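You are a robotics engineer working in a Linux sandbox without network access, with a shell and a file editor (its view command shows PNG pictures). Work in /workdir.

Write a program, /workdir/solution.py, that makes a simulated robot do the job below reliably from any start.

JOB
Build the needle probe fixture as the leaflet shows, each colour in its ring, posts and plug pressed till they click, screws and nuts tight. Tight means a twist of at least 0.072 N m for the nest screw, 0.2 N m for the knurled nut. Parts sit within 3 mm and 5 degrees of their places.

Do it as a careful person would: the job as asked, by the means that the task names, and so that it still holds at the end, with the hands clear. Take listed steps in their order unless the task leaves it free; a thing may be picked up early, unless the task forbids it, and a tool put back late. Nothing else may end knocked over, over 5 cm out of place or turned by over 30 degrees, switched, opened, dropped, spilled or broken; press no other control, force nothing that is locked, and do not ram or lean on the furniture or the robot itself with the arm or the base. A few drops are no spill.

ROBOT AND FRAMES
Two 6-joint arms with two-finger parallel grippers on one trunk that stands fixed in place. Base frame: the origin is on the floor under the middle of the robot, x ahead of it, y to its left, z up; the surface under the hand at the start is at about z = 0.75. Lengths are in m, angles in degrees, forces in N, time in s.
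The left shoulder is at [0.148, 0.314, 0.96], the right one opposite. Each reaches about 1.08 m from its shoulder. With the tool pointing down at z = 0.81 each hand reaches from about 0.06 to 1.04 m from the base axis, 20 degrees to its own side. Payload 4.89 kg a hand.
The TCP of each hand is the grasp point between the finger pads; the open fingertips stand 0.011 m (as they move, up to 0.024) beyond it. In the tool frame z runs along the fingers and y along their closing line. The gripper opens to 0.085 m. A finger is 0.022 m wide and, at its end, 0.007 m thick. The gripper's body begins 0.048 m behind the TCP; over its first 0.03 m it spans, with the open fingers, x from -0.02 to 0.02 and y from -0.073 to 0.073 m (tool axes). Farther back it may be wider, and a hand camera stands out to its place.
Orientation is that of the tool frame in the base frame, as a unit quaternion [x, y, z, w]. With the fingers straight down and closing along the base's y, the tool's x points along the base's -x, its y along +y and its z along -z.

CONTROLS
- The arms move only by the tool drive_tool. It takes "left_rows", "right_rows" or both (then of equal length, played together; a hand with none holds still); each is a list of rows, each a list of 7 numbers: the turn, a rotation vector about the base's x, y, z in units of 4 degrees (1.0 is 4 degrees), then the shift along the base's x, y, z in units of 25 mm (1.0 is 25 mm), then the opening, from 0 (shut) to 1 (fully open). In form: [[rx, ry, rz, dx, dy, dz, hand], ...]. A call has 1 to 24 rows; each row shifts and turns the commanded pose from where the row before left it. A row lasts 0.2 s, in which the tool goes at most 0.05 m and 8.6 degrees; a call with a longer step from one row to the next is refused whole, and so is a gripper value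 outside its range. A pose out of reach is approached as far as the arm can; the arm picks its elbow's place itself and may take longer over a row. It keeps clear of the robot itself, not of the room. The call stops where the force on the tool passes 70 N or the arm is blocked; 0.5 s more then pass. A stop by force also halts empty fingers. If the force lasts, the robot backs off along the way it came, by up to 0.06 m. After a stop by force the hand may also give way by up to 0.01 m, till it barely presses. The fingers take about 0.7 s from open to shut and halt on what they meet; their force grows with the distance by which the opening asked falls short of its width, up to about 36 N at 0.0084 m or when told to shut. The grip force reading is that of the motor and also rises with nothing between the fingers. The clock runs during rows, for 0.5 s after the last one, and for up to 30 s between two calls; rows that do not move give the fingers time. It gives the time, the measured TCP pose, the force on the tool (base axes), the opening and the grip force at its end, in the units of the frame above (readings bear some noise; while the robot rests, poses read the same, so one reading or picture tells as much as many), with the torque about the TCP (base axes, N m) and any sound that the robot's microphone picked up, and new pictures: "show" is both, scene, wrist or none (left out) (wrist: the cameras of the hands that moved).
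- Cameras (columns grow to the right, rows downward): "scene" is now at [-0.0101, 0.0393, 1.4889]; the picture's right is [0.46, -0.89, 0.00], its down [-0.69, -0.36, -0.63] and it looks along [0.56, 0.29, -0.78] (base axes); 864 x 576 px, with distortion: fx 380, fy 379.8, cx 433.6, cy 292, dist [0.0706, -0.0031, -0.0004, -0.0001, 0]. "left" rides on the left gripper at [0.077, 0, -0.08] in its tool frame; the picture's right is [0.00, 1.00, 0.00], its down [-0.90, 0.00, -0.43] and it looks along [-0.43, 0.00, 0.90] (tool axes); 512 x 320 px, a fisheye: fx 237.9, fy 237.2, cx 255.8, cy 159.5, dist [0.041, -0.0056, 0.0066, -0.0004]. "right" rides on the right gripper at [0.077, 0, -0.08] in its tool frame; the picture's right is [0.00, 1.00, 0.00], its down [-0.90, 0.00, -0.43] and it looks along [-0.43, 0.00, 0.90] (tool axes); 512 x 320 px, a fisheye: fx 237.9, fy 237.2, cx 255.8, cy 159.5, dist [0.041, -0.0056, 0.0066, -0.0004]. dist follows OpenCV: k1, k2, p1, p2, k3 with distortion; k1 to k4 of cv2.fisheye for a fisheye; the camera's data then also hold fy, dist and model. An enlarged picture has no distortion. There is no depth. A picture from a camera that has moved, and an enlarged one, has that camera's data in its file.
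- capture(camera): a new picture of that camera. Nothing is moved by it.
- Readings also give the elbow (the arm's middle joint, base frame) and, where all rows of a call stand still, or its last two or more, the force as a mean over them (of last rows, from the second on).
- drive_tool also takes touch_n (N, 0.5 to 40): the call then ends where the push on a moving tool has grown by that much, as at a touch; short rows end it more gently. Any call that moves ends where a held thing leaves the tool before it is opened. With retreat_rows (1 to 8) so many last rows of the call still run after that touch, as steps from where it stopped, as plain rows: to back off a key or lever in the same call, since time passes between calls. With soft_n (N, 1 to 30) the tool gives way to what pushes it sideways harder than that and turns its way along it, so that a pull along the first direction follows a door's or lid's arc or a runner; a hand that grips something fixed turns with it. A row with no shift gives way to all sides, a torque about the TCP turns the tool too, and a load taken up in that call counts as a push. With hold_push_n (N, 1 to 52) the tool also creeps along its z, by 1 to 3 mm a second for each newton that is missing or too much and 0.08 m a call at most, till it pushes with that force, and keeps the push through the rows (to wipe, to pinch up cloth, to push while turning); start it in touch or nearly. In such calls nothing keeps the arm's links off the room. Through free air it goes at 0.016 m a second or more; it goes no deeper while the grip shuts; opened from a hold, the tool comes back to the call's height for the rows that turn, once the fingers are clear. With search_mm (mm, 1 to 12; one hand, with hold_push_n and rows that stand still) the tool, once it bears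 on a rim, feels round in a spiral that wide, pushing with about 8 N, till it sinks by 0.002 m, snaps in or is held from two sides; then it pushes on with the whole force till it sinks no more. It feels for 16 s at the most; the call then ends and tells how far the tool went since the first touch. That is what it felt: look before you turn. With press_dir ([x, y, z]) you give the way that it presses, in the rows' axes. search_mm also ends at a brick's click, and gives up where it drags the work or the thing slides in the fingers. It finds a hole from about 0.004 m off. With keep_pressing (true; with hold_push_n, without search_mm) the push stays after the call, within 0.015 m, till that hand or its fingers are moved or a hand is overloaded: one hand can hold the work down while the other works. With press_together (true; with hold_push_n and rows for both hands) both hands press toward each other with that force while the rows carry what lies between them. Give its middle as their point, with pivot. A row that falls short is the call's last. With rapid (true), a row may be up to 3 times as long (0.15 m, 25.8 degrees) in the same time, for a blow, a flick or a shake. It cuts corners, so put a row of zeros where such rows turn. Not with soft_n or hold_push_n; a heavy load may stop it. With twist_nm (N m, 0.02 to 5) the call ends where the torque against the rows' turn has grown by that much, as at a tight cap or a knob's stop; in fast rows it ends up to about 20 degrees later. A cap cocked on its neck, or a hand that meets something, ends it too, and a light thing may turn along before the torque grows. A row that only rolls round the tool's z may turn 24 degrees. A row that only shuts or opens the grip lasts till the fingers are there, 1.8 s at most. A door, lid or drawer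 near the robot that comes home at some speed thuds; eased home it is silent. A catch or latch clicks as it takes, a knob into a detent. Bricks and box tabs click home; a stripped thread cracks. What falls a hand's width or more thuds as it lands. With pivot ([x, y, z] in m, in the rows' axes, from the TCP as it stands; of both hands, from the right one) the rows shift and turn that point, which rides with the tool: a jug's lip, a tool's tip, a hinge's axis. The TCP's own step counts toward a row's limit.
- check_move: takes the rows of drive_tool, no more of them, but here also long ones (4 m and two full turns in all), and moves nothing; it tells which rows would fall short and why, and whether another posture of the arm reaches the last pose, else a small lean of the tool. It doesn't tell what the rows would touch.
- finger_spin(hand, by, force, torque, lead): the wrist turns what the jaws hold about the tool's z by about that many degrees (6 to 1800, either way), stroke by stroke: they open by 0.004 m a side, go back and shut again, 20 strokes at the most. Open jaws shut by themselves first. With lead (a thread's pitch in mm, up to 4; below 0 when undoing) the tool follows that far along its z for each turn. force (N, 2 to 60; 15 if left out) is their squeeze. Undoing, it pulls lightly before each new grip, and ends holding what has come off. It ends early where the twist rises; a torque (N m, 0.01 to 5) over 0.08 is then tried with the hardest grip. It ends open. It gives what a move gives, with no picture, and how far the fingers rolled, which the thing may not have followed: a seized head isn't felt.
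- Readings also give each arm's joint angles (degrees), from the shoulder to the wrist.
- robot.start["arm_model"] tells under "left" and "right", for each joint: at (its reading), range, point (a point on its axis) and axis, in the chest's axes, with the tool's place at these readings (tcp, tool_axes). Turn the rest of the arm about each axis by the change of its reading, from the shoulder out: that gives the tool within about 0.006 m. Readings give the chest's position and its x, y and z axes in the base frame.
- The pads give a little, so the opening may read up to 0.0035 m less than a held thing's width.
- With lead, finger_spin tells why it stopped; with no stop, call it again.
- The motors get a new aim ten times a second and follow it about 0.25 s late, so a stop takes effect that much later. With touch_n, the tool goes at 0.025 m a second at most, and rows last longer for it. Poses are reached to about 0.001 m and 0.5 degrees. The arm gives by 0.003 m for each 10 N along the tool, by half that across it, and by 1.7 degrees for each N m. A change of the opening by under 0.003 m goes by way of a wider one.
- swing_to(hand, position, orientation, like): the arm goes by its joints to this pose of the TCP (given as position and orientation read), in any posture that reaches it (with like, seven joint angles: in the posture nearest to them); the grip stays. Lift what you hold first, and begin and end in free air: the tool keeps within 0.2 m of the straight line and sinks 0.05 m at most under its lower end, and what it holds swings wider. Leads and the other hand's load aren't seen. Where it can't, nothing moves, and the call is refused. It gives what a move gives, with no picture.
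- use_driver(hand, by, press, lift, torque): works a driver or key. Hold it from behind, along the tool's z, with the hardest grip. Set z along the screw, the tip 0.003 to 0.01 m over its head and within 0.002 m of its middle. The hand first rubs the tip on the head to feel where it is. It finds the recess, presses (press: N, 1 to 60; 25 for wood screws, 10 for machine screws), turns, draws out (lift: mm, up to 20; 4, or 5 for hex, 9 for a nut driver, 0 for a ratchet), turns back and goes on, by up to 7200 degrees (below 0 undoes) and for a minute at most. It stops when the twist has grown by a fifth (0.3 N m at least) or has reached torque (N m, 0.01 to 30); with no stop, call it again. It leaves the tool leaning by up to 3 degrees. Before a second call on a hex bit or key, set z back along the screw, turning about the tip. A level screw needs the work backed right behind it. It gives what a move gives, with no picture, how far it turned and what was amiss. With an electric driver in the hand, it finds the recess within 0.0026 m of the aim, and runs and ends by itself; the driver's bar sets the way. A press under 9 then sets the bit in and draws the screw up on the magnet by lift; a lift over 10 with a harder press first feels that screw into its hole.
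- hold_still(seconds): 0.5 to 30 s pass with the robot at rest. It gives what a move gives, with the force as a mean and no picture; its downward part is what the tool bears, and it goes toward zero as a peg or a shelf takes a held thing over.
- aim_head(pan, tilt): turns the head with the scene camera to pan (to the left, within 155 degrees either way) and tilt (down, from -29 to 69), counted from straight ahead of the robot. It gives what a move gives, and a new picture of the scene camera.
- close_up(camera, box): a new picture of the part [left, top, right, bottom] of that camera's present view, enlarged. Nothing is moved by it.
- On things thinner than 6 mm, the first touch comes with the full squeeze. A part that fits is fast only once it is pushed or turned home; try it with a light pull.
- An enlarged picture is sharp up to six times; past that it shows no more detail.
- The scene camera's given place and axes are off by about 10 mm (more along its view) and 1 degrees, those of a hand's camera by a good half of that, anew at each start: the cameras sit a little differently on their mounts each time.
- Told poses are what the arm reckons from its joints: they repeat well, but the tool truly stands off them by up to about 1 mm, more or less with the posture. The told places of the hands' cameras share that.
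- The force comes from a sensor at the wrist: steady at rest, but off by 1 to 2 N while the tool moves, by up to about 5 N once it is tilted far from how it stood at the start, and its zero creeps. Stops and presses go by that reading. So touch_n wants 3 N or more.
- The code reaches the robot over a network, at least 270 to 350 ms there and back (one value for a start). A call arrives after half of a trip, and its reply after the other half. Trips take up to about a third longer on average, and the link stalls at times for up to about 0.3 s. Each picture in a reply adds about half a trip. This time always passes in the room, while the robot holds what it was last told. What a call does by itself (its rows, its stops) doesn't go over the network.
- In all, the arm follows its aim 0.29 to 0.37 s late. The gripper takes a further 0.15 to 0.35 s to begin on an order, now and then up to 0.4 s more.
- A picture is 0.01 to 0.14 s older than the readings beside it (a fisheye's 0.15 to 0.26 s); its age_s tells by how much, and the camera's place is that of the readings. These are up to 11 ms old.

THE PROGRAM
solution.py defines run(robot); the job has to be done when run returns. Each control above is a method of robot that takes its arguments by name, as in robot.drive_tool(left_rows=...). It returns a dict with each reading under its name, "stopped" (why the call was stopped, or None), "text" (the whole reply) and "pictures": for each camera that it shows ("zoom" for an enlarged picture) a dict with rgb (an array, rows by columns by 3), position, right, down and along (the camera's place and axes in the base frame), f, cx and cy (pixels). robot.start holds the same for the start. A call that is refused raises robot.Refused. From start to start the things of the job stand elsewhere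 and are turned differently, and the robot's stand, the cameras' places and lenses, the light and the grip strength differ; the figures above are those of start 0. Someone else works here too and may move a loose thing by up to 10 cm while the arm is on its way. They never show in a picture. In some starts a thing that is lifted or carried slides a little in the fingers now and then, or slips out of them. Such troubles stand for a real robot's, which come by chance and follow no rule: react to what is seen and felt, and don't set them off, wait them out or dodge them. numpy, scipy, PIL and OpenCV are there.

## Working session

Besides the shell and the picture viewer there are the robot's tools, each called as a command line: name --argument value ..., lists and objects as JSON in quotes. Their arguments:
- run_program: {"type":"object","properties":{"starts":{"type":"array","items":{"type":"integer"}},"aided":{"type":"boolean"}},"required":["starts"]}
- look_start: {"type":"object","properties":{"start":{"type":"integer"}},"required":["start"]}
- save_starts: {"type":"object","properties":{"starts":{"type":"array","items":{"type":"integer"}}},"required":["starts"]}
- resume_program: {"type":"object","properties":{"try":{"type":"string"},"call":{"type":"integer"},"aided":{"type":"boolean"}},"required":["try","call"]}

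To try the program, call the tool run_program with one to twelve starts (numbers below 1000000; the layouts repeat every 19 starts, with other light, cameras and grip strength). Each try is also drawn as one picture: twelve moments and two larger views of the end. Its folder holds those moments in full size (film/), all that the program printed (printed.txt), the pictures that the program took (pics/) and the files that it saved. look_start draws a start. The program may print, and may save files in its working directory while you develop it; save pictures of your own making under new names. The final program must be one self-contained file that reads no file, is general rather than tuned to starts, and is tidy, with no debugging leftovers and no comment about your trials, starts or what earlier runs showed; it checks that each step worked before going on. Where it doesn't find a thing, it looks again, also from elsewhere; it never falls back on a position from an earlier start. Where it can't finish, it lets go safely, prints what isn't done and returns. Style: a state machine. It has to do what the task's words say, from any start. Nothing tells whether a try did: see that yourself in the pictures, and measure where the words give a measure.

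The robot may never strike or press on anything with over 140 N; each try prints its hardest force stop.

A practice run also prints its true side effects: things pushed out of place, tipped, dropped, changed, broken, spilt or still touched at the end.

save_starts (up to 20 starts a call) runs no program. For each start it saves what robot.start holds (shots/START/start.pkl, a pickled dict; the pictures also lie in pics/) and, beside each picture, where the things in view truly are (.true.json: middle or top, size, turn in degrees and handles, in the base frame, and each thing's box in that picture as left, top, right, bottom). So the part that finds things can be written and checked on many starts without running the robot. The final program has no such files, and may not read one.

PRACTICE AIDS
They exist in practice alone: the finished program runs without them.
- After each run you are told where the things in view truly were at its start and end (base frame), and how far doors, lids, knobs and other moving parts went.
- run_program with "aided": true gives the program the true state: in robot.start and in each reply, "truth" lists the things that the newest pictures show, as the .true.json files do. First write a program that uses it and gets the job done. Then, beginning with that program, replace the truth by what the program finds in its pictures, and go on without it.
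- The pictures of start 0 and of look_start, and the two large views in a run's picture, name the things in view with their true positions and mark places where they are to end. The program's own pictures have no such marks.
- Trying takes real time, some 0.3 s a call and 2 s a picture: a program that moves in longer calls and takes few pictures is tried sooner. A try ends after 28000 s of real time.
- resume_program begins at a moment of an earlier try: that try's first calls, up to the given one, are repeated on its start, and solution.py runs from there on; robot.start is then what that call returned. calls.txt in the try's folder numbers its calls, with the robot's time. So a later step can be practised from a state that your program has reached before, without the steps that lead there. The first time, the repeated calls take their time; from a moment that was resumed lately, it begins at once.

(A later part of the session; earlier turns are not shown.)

```bash
cd /workdir; cat src/d_vision.py src/e_arm.py
```

```text
# ---------------------------------------------------------------- vision

Sighting = namedtuple("Sighting", "quality pose")
STANDING = (5, 5, 0, 0, 0, 8)
FREE = (10, 10, 10, 15, 15, 15)
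FALLEN = (5, 5, 1.5, 8, 8, 10)
HELD = (1, 0.5, 0.3, 0.5, 1, 0.5)
SLID = (5, 0.5, 5, 1, 12, 1)
IN_PLACE = (0.4, 0.4, 3, 1, 1, 1)
EDGE_BINS = 8
CELL = 4.0
WOOD = np.array([1.135, 1.0, 0.845])


def ramp(value, zero, one):
    return np.clip((value - zero) / (one - zero), 0, 1)


def colour_maps(rgb):
    """How well each pixel fits each named colour, from 0 to 1."""
    smooth = cv2.GaussianBlur(rgb.astype(np.float32) / 255, (0, 0), 0.8)
    hue, strength, value = cv2.split(cv2.cvtColor(smooth, cv2.COLOR_RGB2HSV))

    def tint(middle, spread, weak, strong):
        near = ramp(np.abs(wrap(hue - middle)), spread + 6, spread)
        return near * ramp(strength, weak, strong) * ramp(value, 0.12, 0.22)

    warmth = (smooth[..., 0] - smooth[..., 2]) / (value + 0.05)
    steel = ramp(warmth, 0.22, 0.08) * ramp(strength * value, 0.42, 0.32)
    return {"red": tint(357, 14, 0.3, 0.5), "orange": tint(26, 9, 0.48, 0.62),
            "brass": np.maximum(tint(47, 12, 0.38, 0.52), tint(66, 20, 0.14, 0.24)),
            "yellow": tint(53, 9, 0.42, 0.58),
            "green": tint(135, 30, 0.25, 0.4), "blue": tint(220, 15, 0.35, 0.55),
            "black": ramp(value, 0.5, 0.36) * ramp(strength * value, 0.2, 0.12),
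            "steel": steel, "pale": steel * ramp(value, 0.3, 0.42),
            "white": ramp(strength, 0.3, 0.18) * ramp(value, 0.35, 0.5),
            "wood": tint(42, 20, 0.0, 0.2) * ramp(strength, 0.66, 0.56) * ramp(value, 0.3, 0.4)
                    + ramp(smooth[..., :2].min(2), 0.96, 0.99)}


def white_balance(pictures):
    """Gains for red, green and blue that take out the colour cast; most of what is seen is the table's wood."""
    pixels = np.vstack([picture.rgb[::8, ::8].reshape(-1, 3) for picture in pictures]) + 1.0
    gains = WOOD / np.median(pixels / pixels[:, 1:2], axis=0)
    return np.clip(gains / gains.min(), 1, 1.25)


def edge_strength(across, along):
    """From 0 to 1, given the squared colour slopes across and along a supposed edge."""
    return across / (across + 40.0) * (across / (across + along + 1e-6)) ** 3


class Picture:
    """An enlarged picture from the hand's camera."""

    def __init__(self, data, gripper, mount_error, gains):
        self.rgb = np.asarray(data["rgb"], np.uint8)
        self.size = np.array(self.rgb.shape[1::-1])
        self.focal, self.centre = data["f"], np.array([data["cx"], data["cy"]])
        self.told = told_camera(data)
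        self.gripper = gripper
        self.slopes, self.edge_maps = {}, {}
        self.correct(mount_error)
        self.balance(gains)

    def balance(self, gains):
        self.colours = colour_maps(np.minimum(self.rgb * gains, 255))

    def correct(self, mount_error):
        self.camera = self.told @ mount_error
        self.eye = self.camera[:3, 3]

    def project(self, points):
        local = (points - self.eye) @ self.camera[:3, :3]
        return local[..., :2] / np.maximum(local[..., 2:], 1.0) * self.focal + self.centre

    def scale(self, point):
        """Pixels to the mm."""
        return self.focal / max((point - self.eye) @ self.camera[:3, 2], 50.0)

    def contains(self, pixels):
        return ((pixels > 2) & (pixels < self.size - 3)).all(-1)

    def cells(self, pixels):
        whole = np.clip(np.rint(pixels), 0, self.size - 1).astype(int)
        return whole[..., 1], whole[..., 0]

    def shows(self, points, screens=(), grow=-0.1):
        """Which points are in the picture and behind neither the gripper nor a (shape, pose)."""
        seen = self.contains(self.project(points))
        for shape, frame in (self.gripper, *screens):
            back = inverse(frame)
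            seen[seen] = ~shape.hides(apply(back, points[seen]), apply(back, self.eye), grow)
        return seen

    def colour_at(self, name, points, outside=0.0):
        pixels = self.project(points)
        return np.where(self.contains(pixels), self.colours[name][self.cells(pixels)], outside)

    def slope(self, blur):
        blur = 0.7 * 2 ** (round(2 * np.log2(max(blur / 0.7, 1))) / 2)
        if blur not in self.slopes:
            smooth = cv2.GaussianBlur(self.rgb.astype(np.float32), (0, 0), blur)
            gain = np.hypot(blur, 1.0) / np.hypot(0.7, 1.0) / 8
            self.slopes[blur] = [cv2.Sobel(smooth, -1, dx, 1 - dx, scale=gain) for dx in (1, 0)]
        return self.slopes[blur]

    def edge_map(self, slack):
        """Edge strength by direction, spread over so many pixels."""
        slack = max(1, round(slack))
        if slack not in self.edge_maps:
            dx, dy = self.slope(slack / 3)
            xx, xy, yy = (dx * dx).sum(2), (dx * dy).sum(2), (dy * dy).sum(2)
            disc = cv2.getStructuringElement(cv2.MORPH_ELLIPSE, (2 * slack - 1,) * 2)
            maps = []
            for c, s, _ in compass(2 * EDGE_BINS)[:EDGE_BINS].tolist():
                across = np.maximum(c * c * xx + 2 * c * s * xy + s * s * yy, 0)
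                spread = cv2.dilate(edge_strength(across / 3, (xx + yy - across) / 3), disc)
                maps.append(cv2.GaussianBlur(spread, (0, 0), slack / 2))
            self.edge_maps[slack] = np.array(maps)
        return self.edge_maps[slack]

    def outline(self, shape, frame):
        """The shape's edges as points in the base frame, their pixels and their normals there."""
        points, tangents = shape.outline(apply(inverse(frame), self.eye))
        world = apply(frame, points)
        pixels = self.project(world)
        along = unit(self.project(apply(frame, points + 0.1 * tangents)) - pixels)
        return world, pixels, along[:, ::-1] * (-1, 1)

    def find_edges(self, pixels, normals, doubt):
        """For each pixel, how far along its normal the picture has an edge, and how surely."""
        pitch = max(0.5, doubt / 4)
        offsets = np.arange(-12, 13) * pitch
        grid = (pixels[:, None] + normals[:, None] * offsets[:, None]).astype(np.float32)
        dx, dy = (cv2.remap(part, grid, None, cv2.INTER_LINEAR) for part in self.slope(doubt / 3))
        nx, ny = normals[:, 0, None, None], normals[:, 1, None, None]
        across, along = ((dx * nx + dy * ny) ** 2).sum(2), ((dy * nx - dx * ny) ** 2).sum(2)
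        size = np.sqrt(across)
        before, here, after = size[:, :-2], size[:, 1:-1], size[:, 2:]
        peak = (here >= before) & (here > after)
        bend = np.minimum(before - 2 * here + after, -1e-6)
        offsets = offsets[1:-1] + peak * pitch * (before - after) / (2 * bend)
        sure = peak * edge_strength(across, along)[:, 1:-1] * np.exp(-0.5 * (offsets / doubt) ** 2)
        share = sure ** 2 * here
        return (share * offsets).sum(1) / (share.sum(1) + 1e-9), sure.max(1)

    def match(self, kind, frame, doubt, screens=()):
        """Visible edge points, the ways in which they'd move to the picture's edges, how far, how surely."""
        world, pixels, normals = self.outline(kind.shape, frame)
        seen = self.shows(world, screens)
        if not seen.any():
            return np.zeros((0, 3)), np.zeros((0, 3)), np.zeros(0), np.zeros(0)
        world, pixels, normals = world[seen], pixels[seen], normals[seen]
        offsets, sure = self.find_edges(pixels, normals, max(1.0, doubt * self.scale(kind.centre(frame))))
        inward = -(normals * (pixels - self.centre)).sum(1) / self.focal
        ways = np.c_[normals, inward] @ self.camera[:3, :3].T
        return world, ways, offsets * ((world - self.eye) @ self.camera[:3, 2]) / self.focal, sure


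def told_camera(data):
    axes = Rotation.from_matrix(np.c_[data["right"], data["down"], data["along"]]).as_matrix()
    return pose(1000 * np.asarray(data["position"]), axes)


def fit(pictures, kind, guess, freedom, doubt, screens=(), axes=np.eye(3)):
    """Draws a pose onto the pictures' edges.

    'freedom' is how far the guess may be off along and about the axes; 'doubt' is how far
    from the outline the edges are sought at first.
    """
    centre = kind.centre(guess)
    spread = np.kron(np.eye(2), axes) * np.array(freedom, float)
    change, frame = np.zeros(6), guess
    for reach in np.geomspace(doubt, 0.15, 12):
        normal, pull = np.eye(6), -change
        for picture in pictures:
            world, ways, gaps, sure = picture.match(kind, frame, reach, screens)
            rows = np.c_[ways, np.radians(np.cross(world - kind.centre(frame), ways))] @ spread
            weights = sure * (3000.0 if kind.flat else 500.0) / max(len(sure), 30)
            normal = normal + rows.T @ (rows * weights[:, None])
            pull = pull + rows.T @ (gaps * weights)
        change = change + np.linalg.solve(normal, pull)
        move = spread @ change
        frame = shifted(turned(guess, move[3:], centre), move[:3])
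    return frame


def quality(picture, kind, frame, screens=(), share=0.7):
    """From 0 to 1: how well the picture shows this kind at this pose; 'share' of it should be in view."""
    sure = picture.match(kind, frame, 0.3, screens)[3]
    whole = len(picture.outline(kind.shape, frame)[0])
    spots = apply(frame, kind.shape.spots)
    seen = picture.shows(spots, screens)
    if not seen.any():
        return 0.0
    fits = np.array([picture.colour_at(name, spot) for name, spot in zip(kind.shape.colours, spots)])
    return float(sure.sum() / max(len(sure), share * whole) * ramp(fits[seen].mean(), 0.15, 0.8))


def coloured_places(picture, kind, attitude, places):
    """The places at which the kind's colours fit in that attitude, and how well."""
    spots = apply(attitude, kind.shape.spots)
    missed = np.zeros(len(places))
    for name, spot in zip(kind.shape.colours, spots):
        missed = missed + 1 - picture.colour_at(name, places + spot, outside=0.5)
        keep = missed < 0.5 * len(spots)
        places, missed = places[keep], missed[keep]
    return places, 1 - missed / len(spots)


def likely_places(picture, kind, attitude, places):
    """A finer grid round those places at which the kind's main colour is about, and the scale there."""
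    anchors = places + apply(attitude, kind.anchor)
    pixels = picture.project(anchors)
    inside = picture.contains(pixels)
    if not inside.any():
        return places[inside], 1.0
    scale = picture.scale(anchors[inside].mean(0))
    window = np.ones((1 + 2 * round((CELL / 2 + min(kind.radius / 6, 12)) * scale),) * 2, np.uint8)
    about = cv2.dilate(picture.colours[kind.shape.colours[0]], window)[picture.cells(pixels)] > 0.5
    parts = round(CELL / kind.grid)
    finer = [(x, y, 0) for x, y in product(((np.arange(parts) + 0.5) / parts - 0.5) * CELL, repeat=2)]
    return (places[inside & about, None] + finer).reshape(-1, 3), scale


def edge_scores(picture, edges, outline, places, count):
    """The mean edge strength at so many of an outline's points, if it is moved by each of the places."""
    world, _, normals = (part[np.linspace(0, len(part) - 1, count).astype(int)] for part in outline)
    bins = np.rint(np.arctan2(normals[:, 1], normals[:, 0]) / np.pi * EDGE_BINS).astype(int) % EDGE_BINS
    pixels = picture.project(places[:, None] + world)
    return np.where(picture.contains(pixels), edges[(bins, *picture.cells(pixels))], 0.2).mean(1)


def guesses(picture, kind, attitudes, places):
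    """Rough sightings from trying each of some equally high attitudes at each place."""
    places, scale = likely_places(picture, kind, attitudes[0], places)
    found = []
    for attitude in attitudes if len(places) else ():
        fitting, colour = coloured_places(picture, kind, attitude, places)
        edges = picture.edge_map(kind.grid * scale * 0.7)
        tiles = np.floor(fitting[:, :2] / max(25, kind.radius)) @ (1, 1000)
        for tile in np.unique(tiles):
            here = np.flatnonzero(tiles == tile)
            middle = fitting[here].mean(0)
            outline = picture.outline(kind.shape, shifted(attitude, middle))
            for count in (14, 70):
                scores = edge_scores(picture, edges, outline, fitting[here] - middle, count) * (0.5 + colour[here])
                here = here[np.argsort(-scores)[:20]]
            found.append(Sighting(scores.max(), shifted(attitude, fitting[here[0]])))
    return found


def best_first(sightings):
    return sorted(sightings, key=lambda sighting: -sighting.quality)


def detect(picture, kind, places, screens=(), fallen=False):
    """Sightings of a kind that stands, or if fallen also lies, near one of the places; best first."""
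    found = []
    for axes in [np.eye(3)] + kind.rests * fallen:
        tried = []
        for guess in best_first(guesses(picture, kind, kind.attitudes(axes), places)):
            spots = apply(guess.pose, kind.shape.spots)
            known = any(np.abs(spots - other).max() < 3 * kind.grid + kind.radius / 10 for other in tried)
            if known or picture.shows(spots, screens).mean() < 0.3:
                continue
            tried.append(spots)
            found.append(sight(picture, kind, guess.pose, usual_freedom(kind, guess.pose), kind.grid, screens))
            if len(tried) == 4:
                break
    return best_first(found)


def usual_freedom(kind, frame):
    return FREE if kind.flat else STANDING if tilt_of(frame) < 1 else FALLEN


def sight(picture, kind, guess, freedom, doubt, screens=(), axes=np.eye(3)):
    frame = fit([picture], kind, guess, freedom, doubt, screens, axes)
    return Sighting(quality(picture, kind, frame, screens), frame)


def recognise(picture, kind, frame, screens):
    """The best sighting of a thing that should be about where it was."""
    freedom = usual_freedom(kind, frame)
    return best_first(sight(picture, kind, shifted(frame, offset), freedom, 1.2 * kind.grid, screens)
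                      for offset in (np.zeros(3), *(2.5 * compass(6))))[0]


def find_in_hand(picture, kind, expected, tool):
    """The best sighting of a held part, which may have slid or swung between the pads."""
    axes, pads = tool[:3, :3], apply(tool, (0, 0, 18))
    steady = sight(picture, kind, expected, HELD, 1.2, axes=axes)
    starts = [shifted(turned(expected, axes[:, 1] * angle, pads), axes @ (x, 0, z))
              for angle, (x, z) in product((0, -12, 12, -24, 24), ((0, 0), (0, 4), (0, 8), (-4, 2), (4, 2)))]
    slid = best_first(sight(picture, kind, start, SLID, 2, axes=axes) for start in starts)[0]
    DEV.say('    steady', steady.quality, 'slid', slid.quality, off(inverse(tool) @ slid.pose, inverse(tool) @ expected))  #dev
    return slid if slid.quality > steady.quality + 0.04 else steady


def grid_around(point, radius, height):
    offsets = np.arange(-radius, radius + 1, CELL)
    return np.array([(point[0] + x, point[1] + y, height) for x, y in product(offsets, offsets)])


def calibrate(pictures, frames, plate_height):
    """The camera's mounting error and the base's pose, from the base as fitted in each picture."""
    marks = BASE.shape.points[::5]
    targets = [picture.project(apply(frame, marks)) for picture, frame in zip(pictures, frames)]

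    def unpack(values):
        return (pose(values[:3], turn(values[3:6])),
                pose((values[6], values[7], plate_height - PLATE), yaw=values[8]))

    def misses(values):
        mount_error, base = unpack(values)
        for picture in pictures:
            picture.correct(mount_error)
        return np.concatenate([(picture.project(apply(base, marks)) - target).ravel()
                               for picture, target in zip(pictures, targets)] + [values[3:6]])

    start = np.r_[np.zeros(6), frames[0][:2, 3], yaw_of(frames[0])]
    result = least_squares(misses, start, loss="soft_l1")
    return (*unpack(result.x), float(np.abs(misses(result.x)).mean()))


# ---------------------------------------------------------------- the arm

SHOULDER = np.array([60.0, 420.0, 960.0])
SIDE_OFFSET, WRIST_OFFSET, HAND_LENGTH, LONGEST_SPAN = 134.0, 100.0, 242.0, 800.0
CLEAR_HEIGHT = TABLE + 92
WIDE_OPEN = 85.0
HAND_CORNERS = np.vstack([corners_of(*box) for box in hand_shape(12).boxes])


class Dropped(Exception):
    """The held part has left the fingers."""


class Blocked(Exception):
    """A move through free air did not get to its end."""


def arm_posture(tool):
    """For a tool pose: the arm's bearing, the span of its long links and the height of their end."""
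    wrist = tool[:3, 3] - HAND_LENGTH * tool[:3, 2] - SHOULDER
    bearing = np.arctan2(wrist[1], wrist[0]) + np.arcsin(min(SIDE_OFFSET / np.hypot(*wrist[:2]), 1))
    ahead = np.array([np.cos(bearing), np.sin(bearing), 0])
    joint = wrist - WRIST_OFFSET * unit(np.cross(tool[:3, 2], np.cross(UP, ahead)))
    return np.degrees(bearing), np.hypot(joint @ ahead, joint[2]), joint[2] + SHOULDER[2]


def heading(tool):
    """The tool's roll, counted as the wrist has to turn for it, and its lean as a rotation vector."""
    lean, bearing = swing(-UP, tool[:3, 2]), arm_posture(tool)[0]
    return bearing + wrap(yaw_of(turn(-lean) @ tool[:3, :3] @ FINGERS_DOWN) - bearing), lean


def raised(tool, load=()):
    """The pose over this one at which the hand and its load are above all on the table."""
    lowest = apply(tool, np.vstack([HAND_CORNERS, *load]))[:, 2].min()
    return shifted(tool, UP * max(CLEAR_HEIGHT - lowest, 0))


def strain(tool):
    """How awkward a tool pose is for the arm; infinite if it is out of reach."""
    (bearing, _, height), (roll, lean) = arm_posture(tool), heading(tool)
    span = arm_posture(shifted(tool, UP * (CLEAR_HEIGHT - TABLE)))[1]
    if not 200 < span < LONGEST_SPAN or abs(roll - bearing) > 160 or height < TABLE + 145:
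        return np.inf
    return abs(roll) / 90 + np.linalg.norm(lean) / 15 + 3 * ramp(span, LONGEST_SPAN - 25, LONGEST_SPAN)


def is_near(tool, other):
    return level_gap(tool[:, 3], other[:, 3]) < 45 and np.linalg.norm(rotvec_of(tool[:3, :3] @ other[:3, :3].T)) < 35


def path(start, end, step):
    """Poses from one to the other, a row apart."""
    (roll, lean), (end_roll, end_lean) = heading(start), heading(end)
    shift, angle = end[:3, 3] - start[:3, 3], abs(end_roll - roll) + np.linalg.norm(end_lean - lean)
    count = int(max(np.linalg.norm(shift) / step, angle / 8.3)) + 1
    return [pose(start[:3, 3] + part * shift,
                 turn(lean + part * (end_lean - lean)) @ turn(UP * (roll + part * (end_roll - roll))) @ FINGERS_DOWN)
            for part in np.arange(1, count + 1) / count]


class Arm:
    """The left arm. 'tool' is its measured pose and 'aim' the commanded one."""

    def __init__(self, robot):
        self.robot = robot
        self.load, self.load_width = (), None
        self.read(robot.start)
        self.aim, self.opening = self.tool, self.width
        self.lens = robot.start["pictures"]["left"]
        self.mount = inverse(self.tool) @ told_camera(self.lens)
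        self.mount_error, self.gains = np.eye(4), np.ones(3)

    def read(self, reply):
        self.tool = pose(1000 * np.array(reply["left_position"]),
                         Rotation.from_quat(reply["left_orientation"]).as_matrix())
        self.width = 1000 * reply["left_width"]
        self.moment = np.array(reply["left_moment"])
        self.stop, self.text = reply["stopped"] or "", reply["text"]
        DEV.reply(self, reply)  #dev
        if self.stop or "out of reach" in self.text:
            self.aim = self.tool
        if self.load_width and ("left the tool" in self.stop or self.width < self.load_width / 2):
            self.load, self.load_width = (), None
            raise Dropped

    def play(self, poses, openings=None, **options):
        """Runs through poses, one to a row; tells whether it was stopped on the way."""
        steps = list(zip(poses, openings or [self.opening] * len(poses)))
        for first in range(0, len(steps), 24):
            rows = []
            for target, self.opening in steps[first:first + 24]:
                rows.append([*rotvec_of(target[:3, :3] @ self.aim[:3, :3].T) / 4,
                             *(target[:3, 3] - self.aim[:3, 3]) / 25, min(self.opening / WIDE_OPEN, 1)])
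                self.aim = target
            self.read(self.robot.drive_tool(left_rows=np.round(rows, 6).tolist(), **options))
            if self.stop:
                return True
        return False

    def move(self, *targets, step=40):
        """Moves through free air by way of the targets."""
        poses = [self.aim]
        for target in targets:
            poses += path(poses[-1], target, step)
        if self.play(poses[1:]) or np.linalg.norm(self.tool[:3, 3] - poses[-1][:3, 3]) > 6:
            raise Blocked
        self.aim = self.tool

    def rise(self):
        if raised(self.aim, self.load)[2, 3] > self.aim[2, 3] + 3:
            self.move(raised(self.aim, self.load), step=12 if self.load_width else 20)

    def travel(self, target, lane):
        """Goes to the target, or over it if it is low; far moves and turns are made no farther out than the lane."""
        self.rise()
        ends = [self.aim, raised(target, self.load)]
        if not is_near(*ends):
            ends[1:1] = [shifted(end, (min(lane - end[0, 3], 0), 0, 0)) for end in ends]
        self.move(*(raised(stage, self.load) for leg in zip(ends, ends[1:]) for stage in path(*leg, 38)), step=49)

    def lower(self, stages, force):
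        """Goes straight down by stages of (height, step) till it meets this force; tells whether it did."""
        poses = [self.aim]
        for height, step in stages:
            if height < poses[-1][2, 3]:
                poses += path(poses[-1], shifted(poses[-1], UP * (height - poses[-1][2, 3])), step)
        return self.play(poses[1:], touch_n=force)

    def hold(self, corners):
        """Notes that a part with these corners (tool frame) is between the fingers."""
        self.load, self.load_width = corners, self.width

    def open_to(self, opening):
        self.load, self.load_width = (), None
        if abs(opening - self.opening) > 0.5:
            self.play([self.aim], [opening])

    def spin(self, **options):
        self.read(self.robot.finger_spin(hand="left", **options))
        self.aim, self.opening = self.tool, self.width

    def look(self, point, radius):
        """An enlarged picture of what lies within the radius of a point."""
        local = apply(inverse(self.tool @ self.mount @ self.mount_error), point)
        angle = np.arctan2(np.hypot(*local[:2]), local[2])
        outward = self.lens["f"] * angle * (1 + self.lens["dist"][0] * angle ** 2) * unit(local[:2])
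        size = np.array(self.lens["rgb"].shape[1::-1])
        half = int(np.clip(self.lens["f"] * np.arctan2(radius, np.linalg.norm(local)), 43, size[1] / 2))
        middle = np.clip(np.rint(outward + (self.lens["cx"], self.lens["cy"])), half, size - half).astype(int)
        reply = self.robot.close_up(camera="left", box=np.r_[middle - half, middle + half].tolist())
        DEV.picture(self, reply)  #dev
        return Picture(reply["pictures"]["zoom"], (finger_shape(self.width), self.tool), self.mount_error, self.gains)

    def outlook(self, point, roll, distance):
        """A tool pose from which the camera sees the point aslant, out of the glare and past the fingers."""
        axes = turn(UP * roll) @ turn((0, -12, 0)) @ FINGERS_DOWN
        sight = turn(UP * roll) @ turn((0, -27, 0)) @ -UP
        return pose(point - distance * sight - axes @ self.mount[:3, 3], axes)


def park_right_arm(robot):
    """Takes the right hand up and out of the way; tells whether it got there."""
    here = 1000 * np.array(robot.start["right_position"])
    for target in ((min(here[0], 500), here[1], 1100), (400, -520, 1100)):
        count = int(np.linalg.norm(target - here) / 45) + 1
        row = [0.0, 0.0, 0.0, *((target - here) / count / 25).tolist(), 1.0]
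        here = 1000 * np.array(robot.drive_tool(right_rows=[row] * count)["right_position"])
    return here[1] < -400
```

```bash
cd /workdir; cat src/f_bench.py
```

```text
# ---------------------------------------------------------------- the bench

Plan = namedtuple("Plan", "cost grip tool opening goal")
GRID = np.stack(np.meshgrid(np.arange(300, 1200, CELL), np.arange(-260, 1040, CELL), [0.0], indexing="ij"), -1)[:, :, 0]
WITHIN_REACH = np.linalg.norm(GRID[..., :2] - SHOULDER[:2], axis=-1) < 1080
UNSEEN, BARE, COVERED, CLUTTER = range(4)
FAINTEST, PLAIN = 0.36, 0.42
RELEASE_GAP = 5.0
HANDY = np.array([480.0, 380.0, TABLE])


def cells_of(points):
    index = np.rint((np.asarray(points)[..., :2] - GRID[0, 0, :2]) / CELL)
    return tuple(np.moveaxis(np.clip(index, 0, np.array(GRID.shape[:2]) - 1).astype(int), -1, 0))


def morph(mask, operation, across):
    return cv2.morphologyEx(mask.astype(np.uint8), operation, np.ones((int(across / CELL) | 1,) * 2)) > 0


class Thing:
    def __init__(self, kind, frame):
        self.kind, self.pose, self.loose = kind, frame, bool(kind.grips)

    def centre(self):
        return self.kind.centre(self.pose)

    def surface(self):
        return apply(self.pose, self.kind.surface)

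    def distance(self, points):
        return self.kind.shape.distance(apply(inverse(self.pose), points))


class Bench:
    """What is known to be where, and how the hand can get at it."""

    def __init__(self):
        self.table = TABLE
        self.things = []
        self.ground = np.full(GRID.shape[:2], UNSEEN)
        self.walls, self.walled_off = np.zeros((0, 3)), ~WITHIN_REACH
        self.failed_tools, self.missed_places = [], []

    def loose(self, kind):
        return [thing for thing in self.things if thing.kind is kind and thing.loose]

    def others(self, *but):
        return [thing for thing in self.things if thing not in but]

    def screens(self, *but):
        return [(thing.kind.shape, thing.pose) for thing in self.others(*but)]

    def forget(self, thing):
        self.things = self.others(thing)

    def heights(self, *but):
        """For each cell of the table, the top of what is known to be there."""
        tops = np.full(GRID.shape[:2], self.table)
        for thing in self.others(*but):
            points = thing.surface()
            np.maximum.at(tops, cells_of(points), points[:, 2])
        return cv2.morphologyEx(tops, cv2.MORPH_CLOSE, np.ones((3, 3)))

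    def note_ground(self, pictures):
        """Marks where the table is bare, and where it holds something that is no part of the kit."""
        cells, bare = GRID + UP * self.table, np.zeros(GRID.shape[:2], bool)
        for picture in pictures:
            seen = picture.shows(cells, grow=2)
            bare |= seen & (picture.colour_at("wood", cells) > 0.5)
            odd = seen & ~bare
            self.ground[odd & (self.ground == UNSEEN)] = COVERED
            odd[odd] = picture.shows(cells[odd], self.screens(), grow=4)
            self.ground[odd] = CLUTTER
        self.ground[bare] = BARE

    def note_walls(self):
        """Takes whatever is large and stands behind bare table, as the leaflet does, for a wall."""
        bare = self.ground == BARE
        labels = cv2.connectedComponents(morph(bare, cv2.MORPH_CLOSE, 12).astype(np.uint8))[1]
        bare &= labels == np.bincount(labels[bare], minlength=1).argmax()
        labels = cv2.connectedComponents(morph(~bare, cv2.MORPH_OPEN, 130).astype(np.uint8))[1]
        outer = np.isin(labels, np.r_[labels[-1], labels[:, 0], labels[:, -1]]) & (labels > 0)
        large = morph(outer, cv2.MORPH_DILATE, 20) & ~bare
        foot = large & ~morph(large, cv2.MORPH_ERODE, 12) & np.maximum.accumulate(bare, axis=0)
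        self.walls = (GRID[foot][::2, None] + np.outer(self.table + np.arange(0, 330, 10), UP)).reshape(-1, 3)
        self.walled_off = self.walled_off | large

    def empty_slots(self):
        """Poses in the probe block at which no probe is known to be."""
        slots = [block.pose @ slot for block in self.things if block.kind is BLOCK for slot in BLOCK_SLOTS]
        return [slot for slot in slots
                if all(thing.distance(apply(slot, [UP * 43]))[0] > 0 for thing in self.things)]

    def is_free(self, kind, frame):
        """Whether a thing could be there: nothing else is, and close looks haven't ruled it out."""
        points = apply(frame, kind.surface[::3])
        return (points[:, 2].min() > self.table - 6 and not self.walled_off[cells_of(frame[:3, 3])]
                and all((thing.distance(points) < (2 if thing.kind is kind else -1.5)).mean() < 0.15 for thing in self.things)
                and sum(level_gap(place, kind.centre(frame)) < 10 for place in self.missed_places) < 2)

    def rank(self, kind, sighting):
        """A sighting's quality, with a bonus for bare table round it."""
        ring = kind.centre(sighting.pose) + (kind.radius + 4) * compass(16)
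        return sighting.quality + 0.2 * (self.ground[cells_of(ring)] == BARE).mean()

    def discover(self, pictures, kind, count=1, fallen=False):
        """Adds up to so many further things of a kind that the pictures show, and returns them."""
        places = GRID + self.heights()[..., None] * UP
        places = places[~self.walled_off & (fallen | (places[..., 2] < self.table + 1))]
        found = [sighting for picture in pictures
                 for sighting in detect(picture, kind, places, self.screens(), fallen)]
        found.sort(key=lambda sighting: -self.rank(kind, sighting))
        added, least = [], 0.55 if kind.flat else PLAIN
        DEV.say('  disc', kind.name, [(round(s.quality, 2), s.pose[:3, 3].round().tolist(), round(tilt_of(s.pose)), self.is_free(kind, s.pose)) for s in found[:6]])  #dev
        for sighting in found:
            if len(added) < count and sighting.quality > least and self.is_free(kind, sighting.pose):
                added.append(Thing(kind, sighting.pose))
                added[-1].quality = self.rank(kind, sighting) - .2  #dev
                self.things.append(added[-1])
        self.rival = next(((self.rank(kind, s) - .2, s.pose[:2, 3]) for s in found if self.is_free(kind, s.pose)), (0, 0))  #dev
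        return added

    def discover_probes(self, pictures):
        """Adds the probes that the pictures show in their block."""
        for slot in self.empty_slots():
            found = []
            for picture, kind in product(pictures, PROBES.values()):
                if picture.colour_at(kind.shape.colours[0], apply(slot, kind.shape.spots)).mean() > 0.3:
                    frame = fit([picture], kind, slot, STANDING, 2, self.screens())
                    found.append((quality(picture, kind, frame, self.screens()), Thing(kind, frame)))
            best, thing = max(found, key=lambda option: option[0], default=(0, None))
            if best > FAINTEST:
                thing.quality = best  #dev
                self.things.append(thing)

    def lying_on(self, thing):
        """A loose thing that lies on this one, if any."""
        tops = self.heights(*self.others(thing))
        for other in self.others(thing):
            points = other.surface()
            over = tops[cells_of(points)] > self.table
            if other.loose and over.sum() > 20 and points[over, 2].min() > thing.pose[2, 3] + 3:
                return other
        return None

    def propped_up(self):
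        """The largest loose flat thing that isn't flat on the table, and so may hide another."""
        propped = [thing for thing in self.things
                   if thing.loose and thing.kind.flat and thing.pose[2, 3] > self.table + 3]
        return max(propped, key=lambda thing: thing.kind.radius, default=None)

    def revise(self, picture):
        """Forgets the loose things that the picture should show and doesn't, and finds the block anew."""
        for thing in [thing for thing in self.things if thing.loose or thing.kind is BLOCK]:
            screens = self.screens(thing)
            if (picture.shows(apply(thing.pose, thing.kind.shape.spots), screens).mean() > 0.8
                    and recognise(picture, thing.kind, thing.pose, screens).quality < 0.3):
                DEV.say('  gone', thing.kind.name, loud=True)  #dev
                self.forget(thing)
        if all(thing.kind is not BLOCK for thing in self.things):
            self.discover([picture], BLOCK)

    def resting_places(self, thing):
        """Lists of poses at which to set a thing down: upright first, and then on its side."""
        kind = thing.kind
        if kind in PROBES.values():
            yield self.empty_slots()
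        else:
            yield self.spare_places(thing, kind.attitudes(np.eye(3), 45))
        if kind.rests:
            yield self.spare_places(thing, kind.attitudes(kind.rests[0], 90)[1::2])

    def resting_place(self, thing, grip):
        """Where to set down a thing that is held with this grip, or None."""
        for goals in self.resting_places(thing):
            frames = [frame for goal in goals for frame in thing.kind.alike(goal)]
            frame = self.best_hold(frames, grip, grip.width + RELEASE_GAP, self.solids(thing))[1]
            if frame is not None:
                return frame
        return None

    def spare_places(self, thing, attitudes):
        """For each attitude, a pose on the bare table with as much room round it as can be had."""
        taken = (self.ground != BARE) | (self.heights() > self.table)
        room = CELL * cv2.distanceTransform((~morph(taken, cv2.MORPH_OPEN, 8)).astype(np.uint8), cv2.DIST_L2, 5)
        places = GRID[::4, ::4].reshape(-1, 3) + UP * self.table
        poses = []
        for attitude in attitudes:
            outline = apply(attitude, thing.kind.surface[::len(thing.kind.surface) // 100 + 1])
            least = room[cells_of(places[:, None] + outline)].min(1)
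            best = np.argmax(np.minimum(least, 70) - np.linalg.norm(places - (thing.centre() + HANDY) / 2, axis=1) / 10)
            if least[best] > 12:
                poses.append(shifted(attitude, places[best]))
        return poses

    def crowding(self, tool, width, opening, solids):
        """How tight it is round the hand in this pose; infinite if it would touch something."""
        hand = hand_shape(opening)
        tool = tool @ pose((0, 0, max(fingertip(width) - fingertip(opening), 0)))

        def clearance(points, reach):
            near = points[np.abs(points[:, :2] - tool[:2, 3]).max(1) < reach]
            return hand.distance(apply(inverse(tool), near)).min(initial=99)

        reach = 110 + 3 * (180 - tilt_of(tool))
        gap = min(clearance(solids, reach), clearance(self.walls, reach) - 2)
        lowest = min(apply(tool, corners_of(*box))[:, 2].min() for box in hand.boxes)
        if gap < 0.3 or lowest < self.table + 0.6:
            return np.inf
        clutter = GRID[self.ground == CLUTTER] + UP * self.table
        failures = sum(np.linalg.norm(failed[:3, 3] - tool[:3, 3]) < 12
                       and np.linalg.norm(rotvec_of(failed[:3, :3] @ tool[:3, :3].T)) < 40
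                       for failed in self.failed_tools)
        return (12 / (1 + min(gap, 11)) - 1 + 8 * failures
                + 7 * ramp(clearance(clutter + UP * 14, reach), 6, -1)
                + 3 * ramp(clearance(clutter + UP * 35, reach), 6, -1))

    def best_hold(self, frames, grip, opening, solids):
        """The cost and the pose of the easiest of a part's poses to hold it in with this grip."""
        best = (np.inf, None)
        for cost, frame in sorted(((strain(frame @ grip.tool), frame) for frame in frames), key=lambda x: x[0]):
            if cost >= best[0] - 0.5:
                break
            cost += self.crowding(frame @ grip.tool, grip.width, opening, solids)
            best = min(best, (cost, frame), key=lambda option: option[0])
        return best

    def can_hold(self, thing, frame, grip):
        return self.best_hold([frame], grip, grip.width + RELEASE_GAP, self.solids(thing))[1] is not None

    def solids(self, *but):
        return np.vstack([thing.surface() for thing in self.others(*but)])

    def plan(self, thing, goals):
        """The easiest way to take a thing and put it at one of the goals, or None."""
        kind, solids = thing.kind, self.solids(thing)
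        goals = [frame for goal in goals for frame in kind.alike(goal)]
        best = Plan(np.inf, *[None] * 4)
        for grip, (spare, extra) in product(kind.grips, ((14, 0), (7, 2))):
            if grip.cost + extra >= best.cost - 1:
                continue
            taking, source = self.best_hold(kind.alike(thing.pose), grip, grip.width + spare, solids)
            cost = grip.cost + extra + taking
            if cost < best.cost:
                putting, goal = self.best_hold(goals, grip, grip.width + RELEASE_GAP, solids)
                if cost + putting < best.cost:
                    best = Plan(cost + putting, grip, source @ grip.tool, grip.width + spare, goal)
        return best if best.grip else None
```

```bash
cd /workdir; sed -n 1,330p src/g_machine.py
```

```text
# ---------------------------------------------------------------- the job

# 'place' is the part's pose on the base. It meets the fixture 'entry' above that place, is turned
# rather than pushed for the last 'thread', and 'clicks' if it has to be pressed home.
Step = namedtuple("Step", "kind place entry thread clicks", defaults=(0, False))
STEPS = [Step(NEST, pose((0, 0, PLATE)), 6),
         *(Step(SCREW, pose((x, 0, 9)), 12, thread=3) for x in SCREW_HOLES),
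         Step(BOARD, pose((0, 0, 21)), 5),
         *(Step(SLEEVE, pose((x, 0, PLATE)), STUD_TOP - PLATE) for x in STUDS),
         Step(BRIDGE, pose((0, 0, 43)), STUD_TOP - 43),
         *(Step(NUT, pose((x, 0, 55)), STUD_TOP - 55, thread=7) for x in STUDS),
         *(Step(PROBES[colour], pose((x, y, 23)), 32) for colour, x, y in PROBE_RINGS),
         Step(PLUG, pose((*SOCKET, PLATE)), 6, clicks=True),
         *(Step(POSTS[colour], pose((*POST_RINGS[colour], 5)), 8, clicks=True) for colour in ("black", "red"))]
STOCK = [(BRIDGE, 1), (NEST, 1), (BOARD, 1), (PLUG, 1), (NUT, 2), *((post, 1) for post in POSTS.values()),
         (SLEEVE, 2), (SCREW, 2)]
SURVEY_SPOTS = np.array([(560, y, TABLE) for y in (745, 495, 245, -5)] + [(815, y, TABLE) for y in (-5, 245, 495, 745)])
SURVEY_ROLLS = (0, 80, -80)
MOST_TRIES = 14
SCREW_GRIP = grip(8.8, 12.8, pitch=8, along=6.5)
SCREW_TWIST, SCREW_STROKE, SCREW_STROKES = 0.078, np.linspace(15, -17, 5), 48
NUT_PITCH, NUT_TWIST = 1.25, 0.32


class State(Enum):
    PARK = auto()
    SURVEY = auto()
    CALIBRATE = auto()
    TAKE_STOCK = auto()
    CHOOSE = auto()
    SEARCH = auto()
    APPROACH = auto()
    GRASP = auto()
    PLACE = auto()
    PUT_BACK = auto()
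    TURN_SCREW = auto()
    TURN_NUT = auto()
    CHECK = auto()
    RECOVER = auto()
    REVIEW = auto()
    END = auto()


class Builder:
    """The state machine: each state is the method of its name and returns the next state."""

    def __init__(self, robot):
        self.robot, self.arm, self.bench = robot, Arm(robot), Bench()
        DEV.bench, DEV.builder = self.bench, self  #dev
        self.pictures, self.base, self.lane = [], None, SURVEY_SPOTS[:, 0].max()
        self.fitted, self.tries, self.number = {}, [0] * len(STEPS), 0
        self.thing, self.plan, self.aside, self.fastened = None, None, False, False
        self.last_seen = None

    @property
    def step(self):
        return STEPS[self.number]

    @property
    def goal(self):
        return self.base @ self.step.place

    def build(self):
        state = State.PARK
        state = getattr(DEV, 'first', state)  #dev
        while state is not State.END:
            DEV.tag = f"{state.name} {self.step.kind.name}"; DEV.say(state.name, self.number, self.step.kind.name); DEV.snap(self, state)  #dev
            try:
                state = getattr(self, state.name.lower())()
            except (Dropped, Blocked, self.robot.Refused) as trouble:
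                DEV.say(state.name, self.step.kind.name, repr(trouble), self.arm.tool[:3, 3], loud=True)  #dev
                self.tries[self.number] += 1
                state = State.RECOVER if self.bench.things and self.tries[self.number] <= MOST_TRIES else State.END

    def finish(self):
        """Lets go, takes the hand away and tells what isn't done."""
        for action in (self.put_back, self.retire):
            try:
                action()
            except (Dropped, Blocked, self.robot.Refused):
                print(f"The arm could not {action.__name__.replace('_', ' ')}.")
        left = [step.kind.name for number, step in enumerate(STEPS) if number not in self.fitted]
        print("Not done: " + ", ".join(left) if left else "The fixture is built.")

    def retire(self):
        self.arm.travel(pose((480, 480, TABLE + 280), FINGERS_DOWN), self.lane)

    def view(self, point, roll, distance):
        """A wide picture of a place, or None if the arm can't bring the camera there."""
        tool = self.arm.outlook(point, roll, distance)
        if strain(tool) == np.inf or self.bench.crowding(tool, 0, WIDE_OPEN, self.bench.walls) == np.inf:
            return None
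        if not self.arm.load_width:
            self.arm.opening = WIDE_OPEN
        self.arm.travel(tool, self.lane)
        return self.arm.look(point, 0.48 * distance)

    # ---- getting to know the bench

    def park(self):
        return State.SURVEY if park_right_arm(self.robot) else State.END

    def survey(self):
        self.pictures = []
        for roll in SURVEY_ROLLS:
            self.pictures += filter(None, (self.view(spot, roll, 425) for spot in SURVEY_SPOTS))
            self.arm.gains = white_balance(self.pictures)
            for picture in self.pictures:
                picture.balance(self.arm.gains)
            places = GRID[WITHIN_REACH] + UP * TABLE
            found = best_first(sighting for picture in self.pictures for sighting in detect(picture, BASE, places))
            if found and found[0].quality > PLAIN:
                self.base = found[0].pose
                self.lane = self.base[0, 3] + 25
                return State.CALIBRATE
        return State.END

    def calibrate(self):
        """Finds how the camera sits on the hand, from views of the base all round and a touch on its plate."""
        arm, middle, pictures, frames = self.arm, BASE.centre(self.base), [], []
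        places = grid_around(apply(self.base, BASE.anchor), 32, self.base[2, 3])
        for roll, aside, distance in ((100, 0, 240), (0, 90, 300), (0, -90, 300), (-100, 0, 240)):
            arm.travel(arm.outlook(middle + (0, aside, 0), roll, distance), self.lane)
            picture = arm.look(middle, 150)
            found = detect(picture, BASE, places)
            if found and found[0].quality > 0.6:
                pictures.append(picture)
                frames.append(found[0].pose)
        tip = fingertip(0)
        arm.opening = 0
        arm.travel(pose(apply(self.base, (0, 28, PLATE)), FINGERS_DOWN), self.lane)
        touched = arm.lower([(TABLE + PLATE + tip + 10, 10), (TABLE + tip - 5, 1.5)], 5)
        plate_height = arm.tool[2, 3] - tip
        arm.rise()
        if touched and len(pictures) >= 3:
            arm.mount_error, self.base, misfit = calibrate(pictures, frames, plate_height)
            DEV.say('cal', off(arm.mount_error, np.eye(4)), self.base[:3, 3], yaw_of(self.base), misfit, loud=True); DEV.data.update(err=arm.mount_error, base=self.base, gains=arm.gains)  #dev
            if misfit < 0.7:
                return State.TAKE_STOCK
        self.tries[0] += 4
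        return State.SURVEY if self.tries[0] < MOST_TRIES else State.END

    def take_stock(self):
        bench = self.bench
        for picture in self.pictures:
            picture.correct(self.arm.mount_error)
        bench.table = self.base[2, 3]
        bench.things.append(Thing(BASE, self.base))
        bench.note_ground(self.pictures)
        bench.note_walls()
        bench.discover(self.pictures, BLOCK)
        bench.discover_probes(self.pictures)
        for kind, count in STOCK:
            bench.discover(self.pictures, kind, count)
        bench.ground[:] = UNSEEN
        bench.note_ground(self.pictures)
        DEV.say('stock', len(bench.things), loud=True); DEV.data.update(ground=bench.ground.copy())  #dev
        return State.CHOOSE

    def find_base(self, held=None):
        """Makes sure of the base, which can slide on the table, with the part in this grip if one is held.

        Returns the move that the base has made, or None if it isn't to be seen.
        """
        fixture, middle = make_base(STEPS[number] for number in self.fitted), BASE.centre(self.base)
        for roll in (None, *SURVEY_ROLLS):
            picture = self.arm.look(middle, 150) if roll is None else self.view(middle, roll, 330)
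            if not picture:
                continue
            screens = [(self.thing.kind.shape, self.arm.tool @ inverse(held.tool))] if held else []
            starts = [self.base]
            if roll is not None:
                places = grid_around(apply(self.base, BASE.anchor), 140, self.bench.table)
                starts += [pose((*seen.pose[:2, 3], self.bench.table), yaw=yaw_of(seen.pose))
                           for seen in detect(picture, fixture, places, screens)]
            frames = [fit([picture], fixture, start, STANDING, 2, screens) for start in starts]
            seen = best_first(Sighting(quality(picture, fixture, frame, screens, 0.3), frame) for frame in frames)[0]
            DEV.say('  base', seen.quality, off(seen.pose, self.base), loud=roll is not None); DEV.add(kind='base', guess=self.base, pose=seen.pose, q=seen.quality)  #dev
            if seen.quality > 0.55:
                return self.move_base(seen.pose)
        return None

    def move_base(self, frame):
        move = frame @ inverse(self.base)
        if np.abs(apply(frame, BASE.corners) - apply(self.base, BASE.corners)).max() < 0.8:
            return np.eye(4)
        DEV.say('base moved', off(frame, self.base), loud=True)  #dev
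        for thing in self.bench.things:
            if thing.kind is BASE or thing in self.fitted.values():
                thing.pose = move @ thing.pose
        self.base = frame
        return move

    # ---- finding a part

    def choose(self):
        """Picks the first step that is left, and the thing to take for it or out of its way."""
        left = [number for number in range(len(STEPS)) if number not in self.fitted]
        if not left:
            return State.REVIEW
        self.number, self.fastened = left[0], False
        self.tries[self.number] += 1
        if self.tries[self.number] > MOST_TRIES:
            return State.END
        ready = self.bench.loose(self.step.kind)
        if ready:
            self.thing = self.bench.lying_on(ready[0]) or ready[0]
        else:
            self.thing = self.bench.propped_up() if self.last_seen is None else None
        return State.APPROACH if self.thing else State.SEARCH

    def search(self):
        """Looks round where the part was last seen, and then over the whole table, from several sides."""
        kind, bench = self.step.kind, self.bench
        near = self.goal[:3, 3] if self.last_seen is None else np.r_[self.last_seen[:2], bench.table]
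        spots = sorted(SURVEY_SPOTS, key=lambda spot: level_gap(spot, near))
        views = [(near, roll, 290) for roll in (*SURVEY_ROLLS, 150, -140)]
        views += [(spot, roll, 400) for roll in SURVEY_ROLLS for spot in spots]
        for picture in filter(None, (self.view(*view) for view in views)):
            bench.revise(picture)
            if kind in PROBES.values():
                bench.discover_probes([picture])
            if bench.loose(kind) or bench.discover([picture], kind, fallen=True):
                bench.note_ground([picture])
                return State.CHOOSE
        self.last_seen = None
        return State.CHOOSE if bench.propped_up() else State.END

    def lose(self, place):
        self.bench.forget(self.thing)
        self.last_seen = place
        return State.CHOOSE

    def make_plan(self):
        """A plan to fit the thing, or else to put it aside so that it is easier to take."""
        thing, bench = self.thing, self.bench
        self.aside = False
        if thing.kind is self.step.kind:
            plan = bench.plan(thing, [shifted(self.goal, UP * self.step.thread)])
            if plan:
                return plan
        self.aside = True
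        for goals in bench.resting_places(thing):
            plan = bench.plan(thing, goals)
            if plan:
                return plan
        return None

    def approach(self):
        """Goes over the thing and measures it from there."""
        arm, bench, thing = self.arm, self.bench, self.thing
        self.plan = self.make_plan()
        for _ in range(3):
            if not self.plan:
                DEV.say('no plan', thing.kind.name, thing.pose[:3, 3], tilt_of(thing.pose), loud=True)  #dev
                break
            DEV.say('  plan', self.plan.cost, 'aside', self.aside, 'tool', self.plan.tool[:3, 3], *heading(self.plan.tool), 'goal', *heading(self.plan.goal @ self.plan.grip.tool))  #dev
            arm.opening = WIDE_OPEN
            arm.travel(self.plan.tool, self.lane)
            picture = arm.look(thing.centre(), thing.kind.radius + 30)
            seen = recognise(picture, thing.kind, thing.pose, bench.screens(thing))
            DEV.say('  seen', seen.quality, off(seen.pose, thing.pose), loud=seen.quality < PLAIN); DEV.add(kind=thing.kind.name, guess=thing.pose, pose=seen.pose, q=seen.quality)  #dev
            if seen.quality < PLAIN:
                bench.failed_tools.append(self.plan.tool)
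                break
            thing.pose = seen.pose
            bench.note_ground([picture])
            self.plan = self.make_plan()
            if self.plan and is_near(raised(self.plan.tool), arm.tool):
                return State.GRASP
        bench.missed_places.append(thing.centre())
        return self.lose(thing.centre())

    # ---- moving a part

    def grasp(self):
        arm, plan = self.arm, self.plan
        arm.travel(plan.tool, self.lane)
        arm.open_to(plan.opening)
        arm.lower([(plan.tool[2, 3] + 4, 10), (plan.tool[2, 3], 2)], 5)
        if arm.tool[2, 3] < plan.tool[2, 3] + 3:
            arm.open_to(0)
            if abs(arm.width - plan.grip.width) < 2.5:
                arm.hold(apply(inverse(plan.grip.tool), self.thing.kind.corners))
                arm.rise()
                return State.PLACE
        DEV.say('grasp failed', self.thing.kind.name, arm.tool[2, 3] - plan.tool[2, 3], arm.width, loud=True)  #dev
        self.bench.failed_tools.append(plan.tool)
        arm.open_to(plan.opening)
        arm.rise()
        return State.CHOOSE

    def measure_grip(self, grip):
        """How the part sits in the fingers now, or None if the picture doesn't show it."""
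        kind, tool = self.thing.kind, self.arm.tool
        expected = tool @ inverse(grip.tool)
        seen = find_in_hand(self.arm.look(apply(expected, kind.corners.mean(0)), kind.radius + 12), kind, expected, tool)
        DEV.say('  in hand', kind.name, seen.quality, off(inverse(tool) @ seen.pose, inverse(tool) @ expected), loud=seen.quality < PLAIN or np.abs(off(seen.pose, expected)).max() > 2.5); DEV.add(kind=kind.name, guess=expected, pose=seen.pose, q=seen.quality)  #dev
        return grip._replace(tool=inverse(seen.pose) @ tool) if seen.quality > FAINTEST else None

    def place(self):
        """Brings the part over its goal, lines it up as it sits in the fingers and lowers it by feel."""
        arm, bench, thing = self.arm, self.bench, self.thing
        grip, goal = self.plan.grip, self.plan.goal
        arm.travel(goal @ grip.tool, self.lane)
        for nudge in (np.zeros(3), np.zeros(3), *(1.2 * compass(4))):
            grip = self.measure_grip(grip)
            move = self.find_base(grip) if grip and not self.aside else np.eye(4)
            if not grip or move is None:
                break
            goal = move @ goal
            if not bench.can_hold(thing, goal, grip):
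                self.aside, goal = True, bench.resting_place(thing, grip)
                if goal is None:
                    break
            arm.hold(apply(inverse(grip.tool), thing.kind.corners))
            target = shifted(goal @ grip.tool, nudge)
            arm.travel(target, self.lane)
            if self.seat(target[2, 3]):
                self.last_seen, thing.pose = thing.centre(), goal
                arm.open_to(grip.width + RELEASE_GAP)
                arm.rise()
                return State.CHOOSE if self.aside else State.CHECK
            arm.rise()
        return State.PUT_BACK

    def seat(self, height):
        """Lowers the hand till the part stops; tells whether that was with the tool at this height."""
        arm, step = self.arm, self.step
        entry = height + (self.thing.kind.corners[:, 2].max() / 2 if self.aside else step.entry - step.thread)
```

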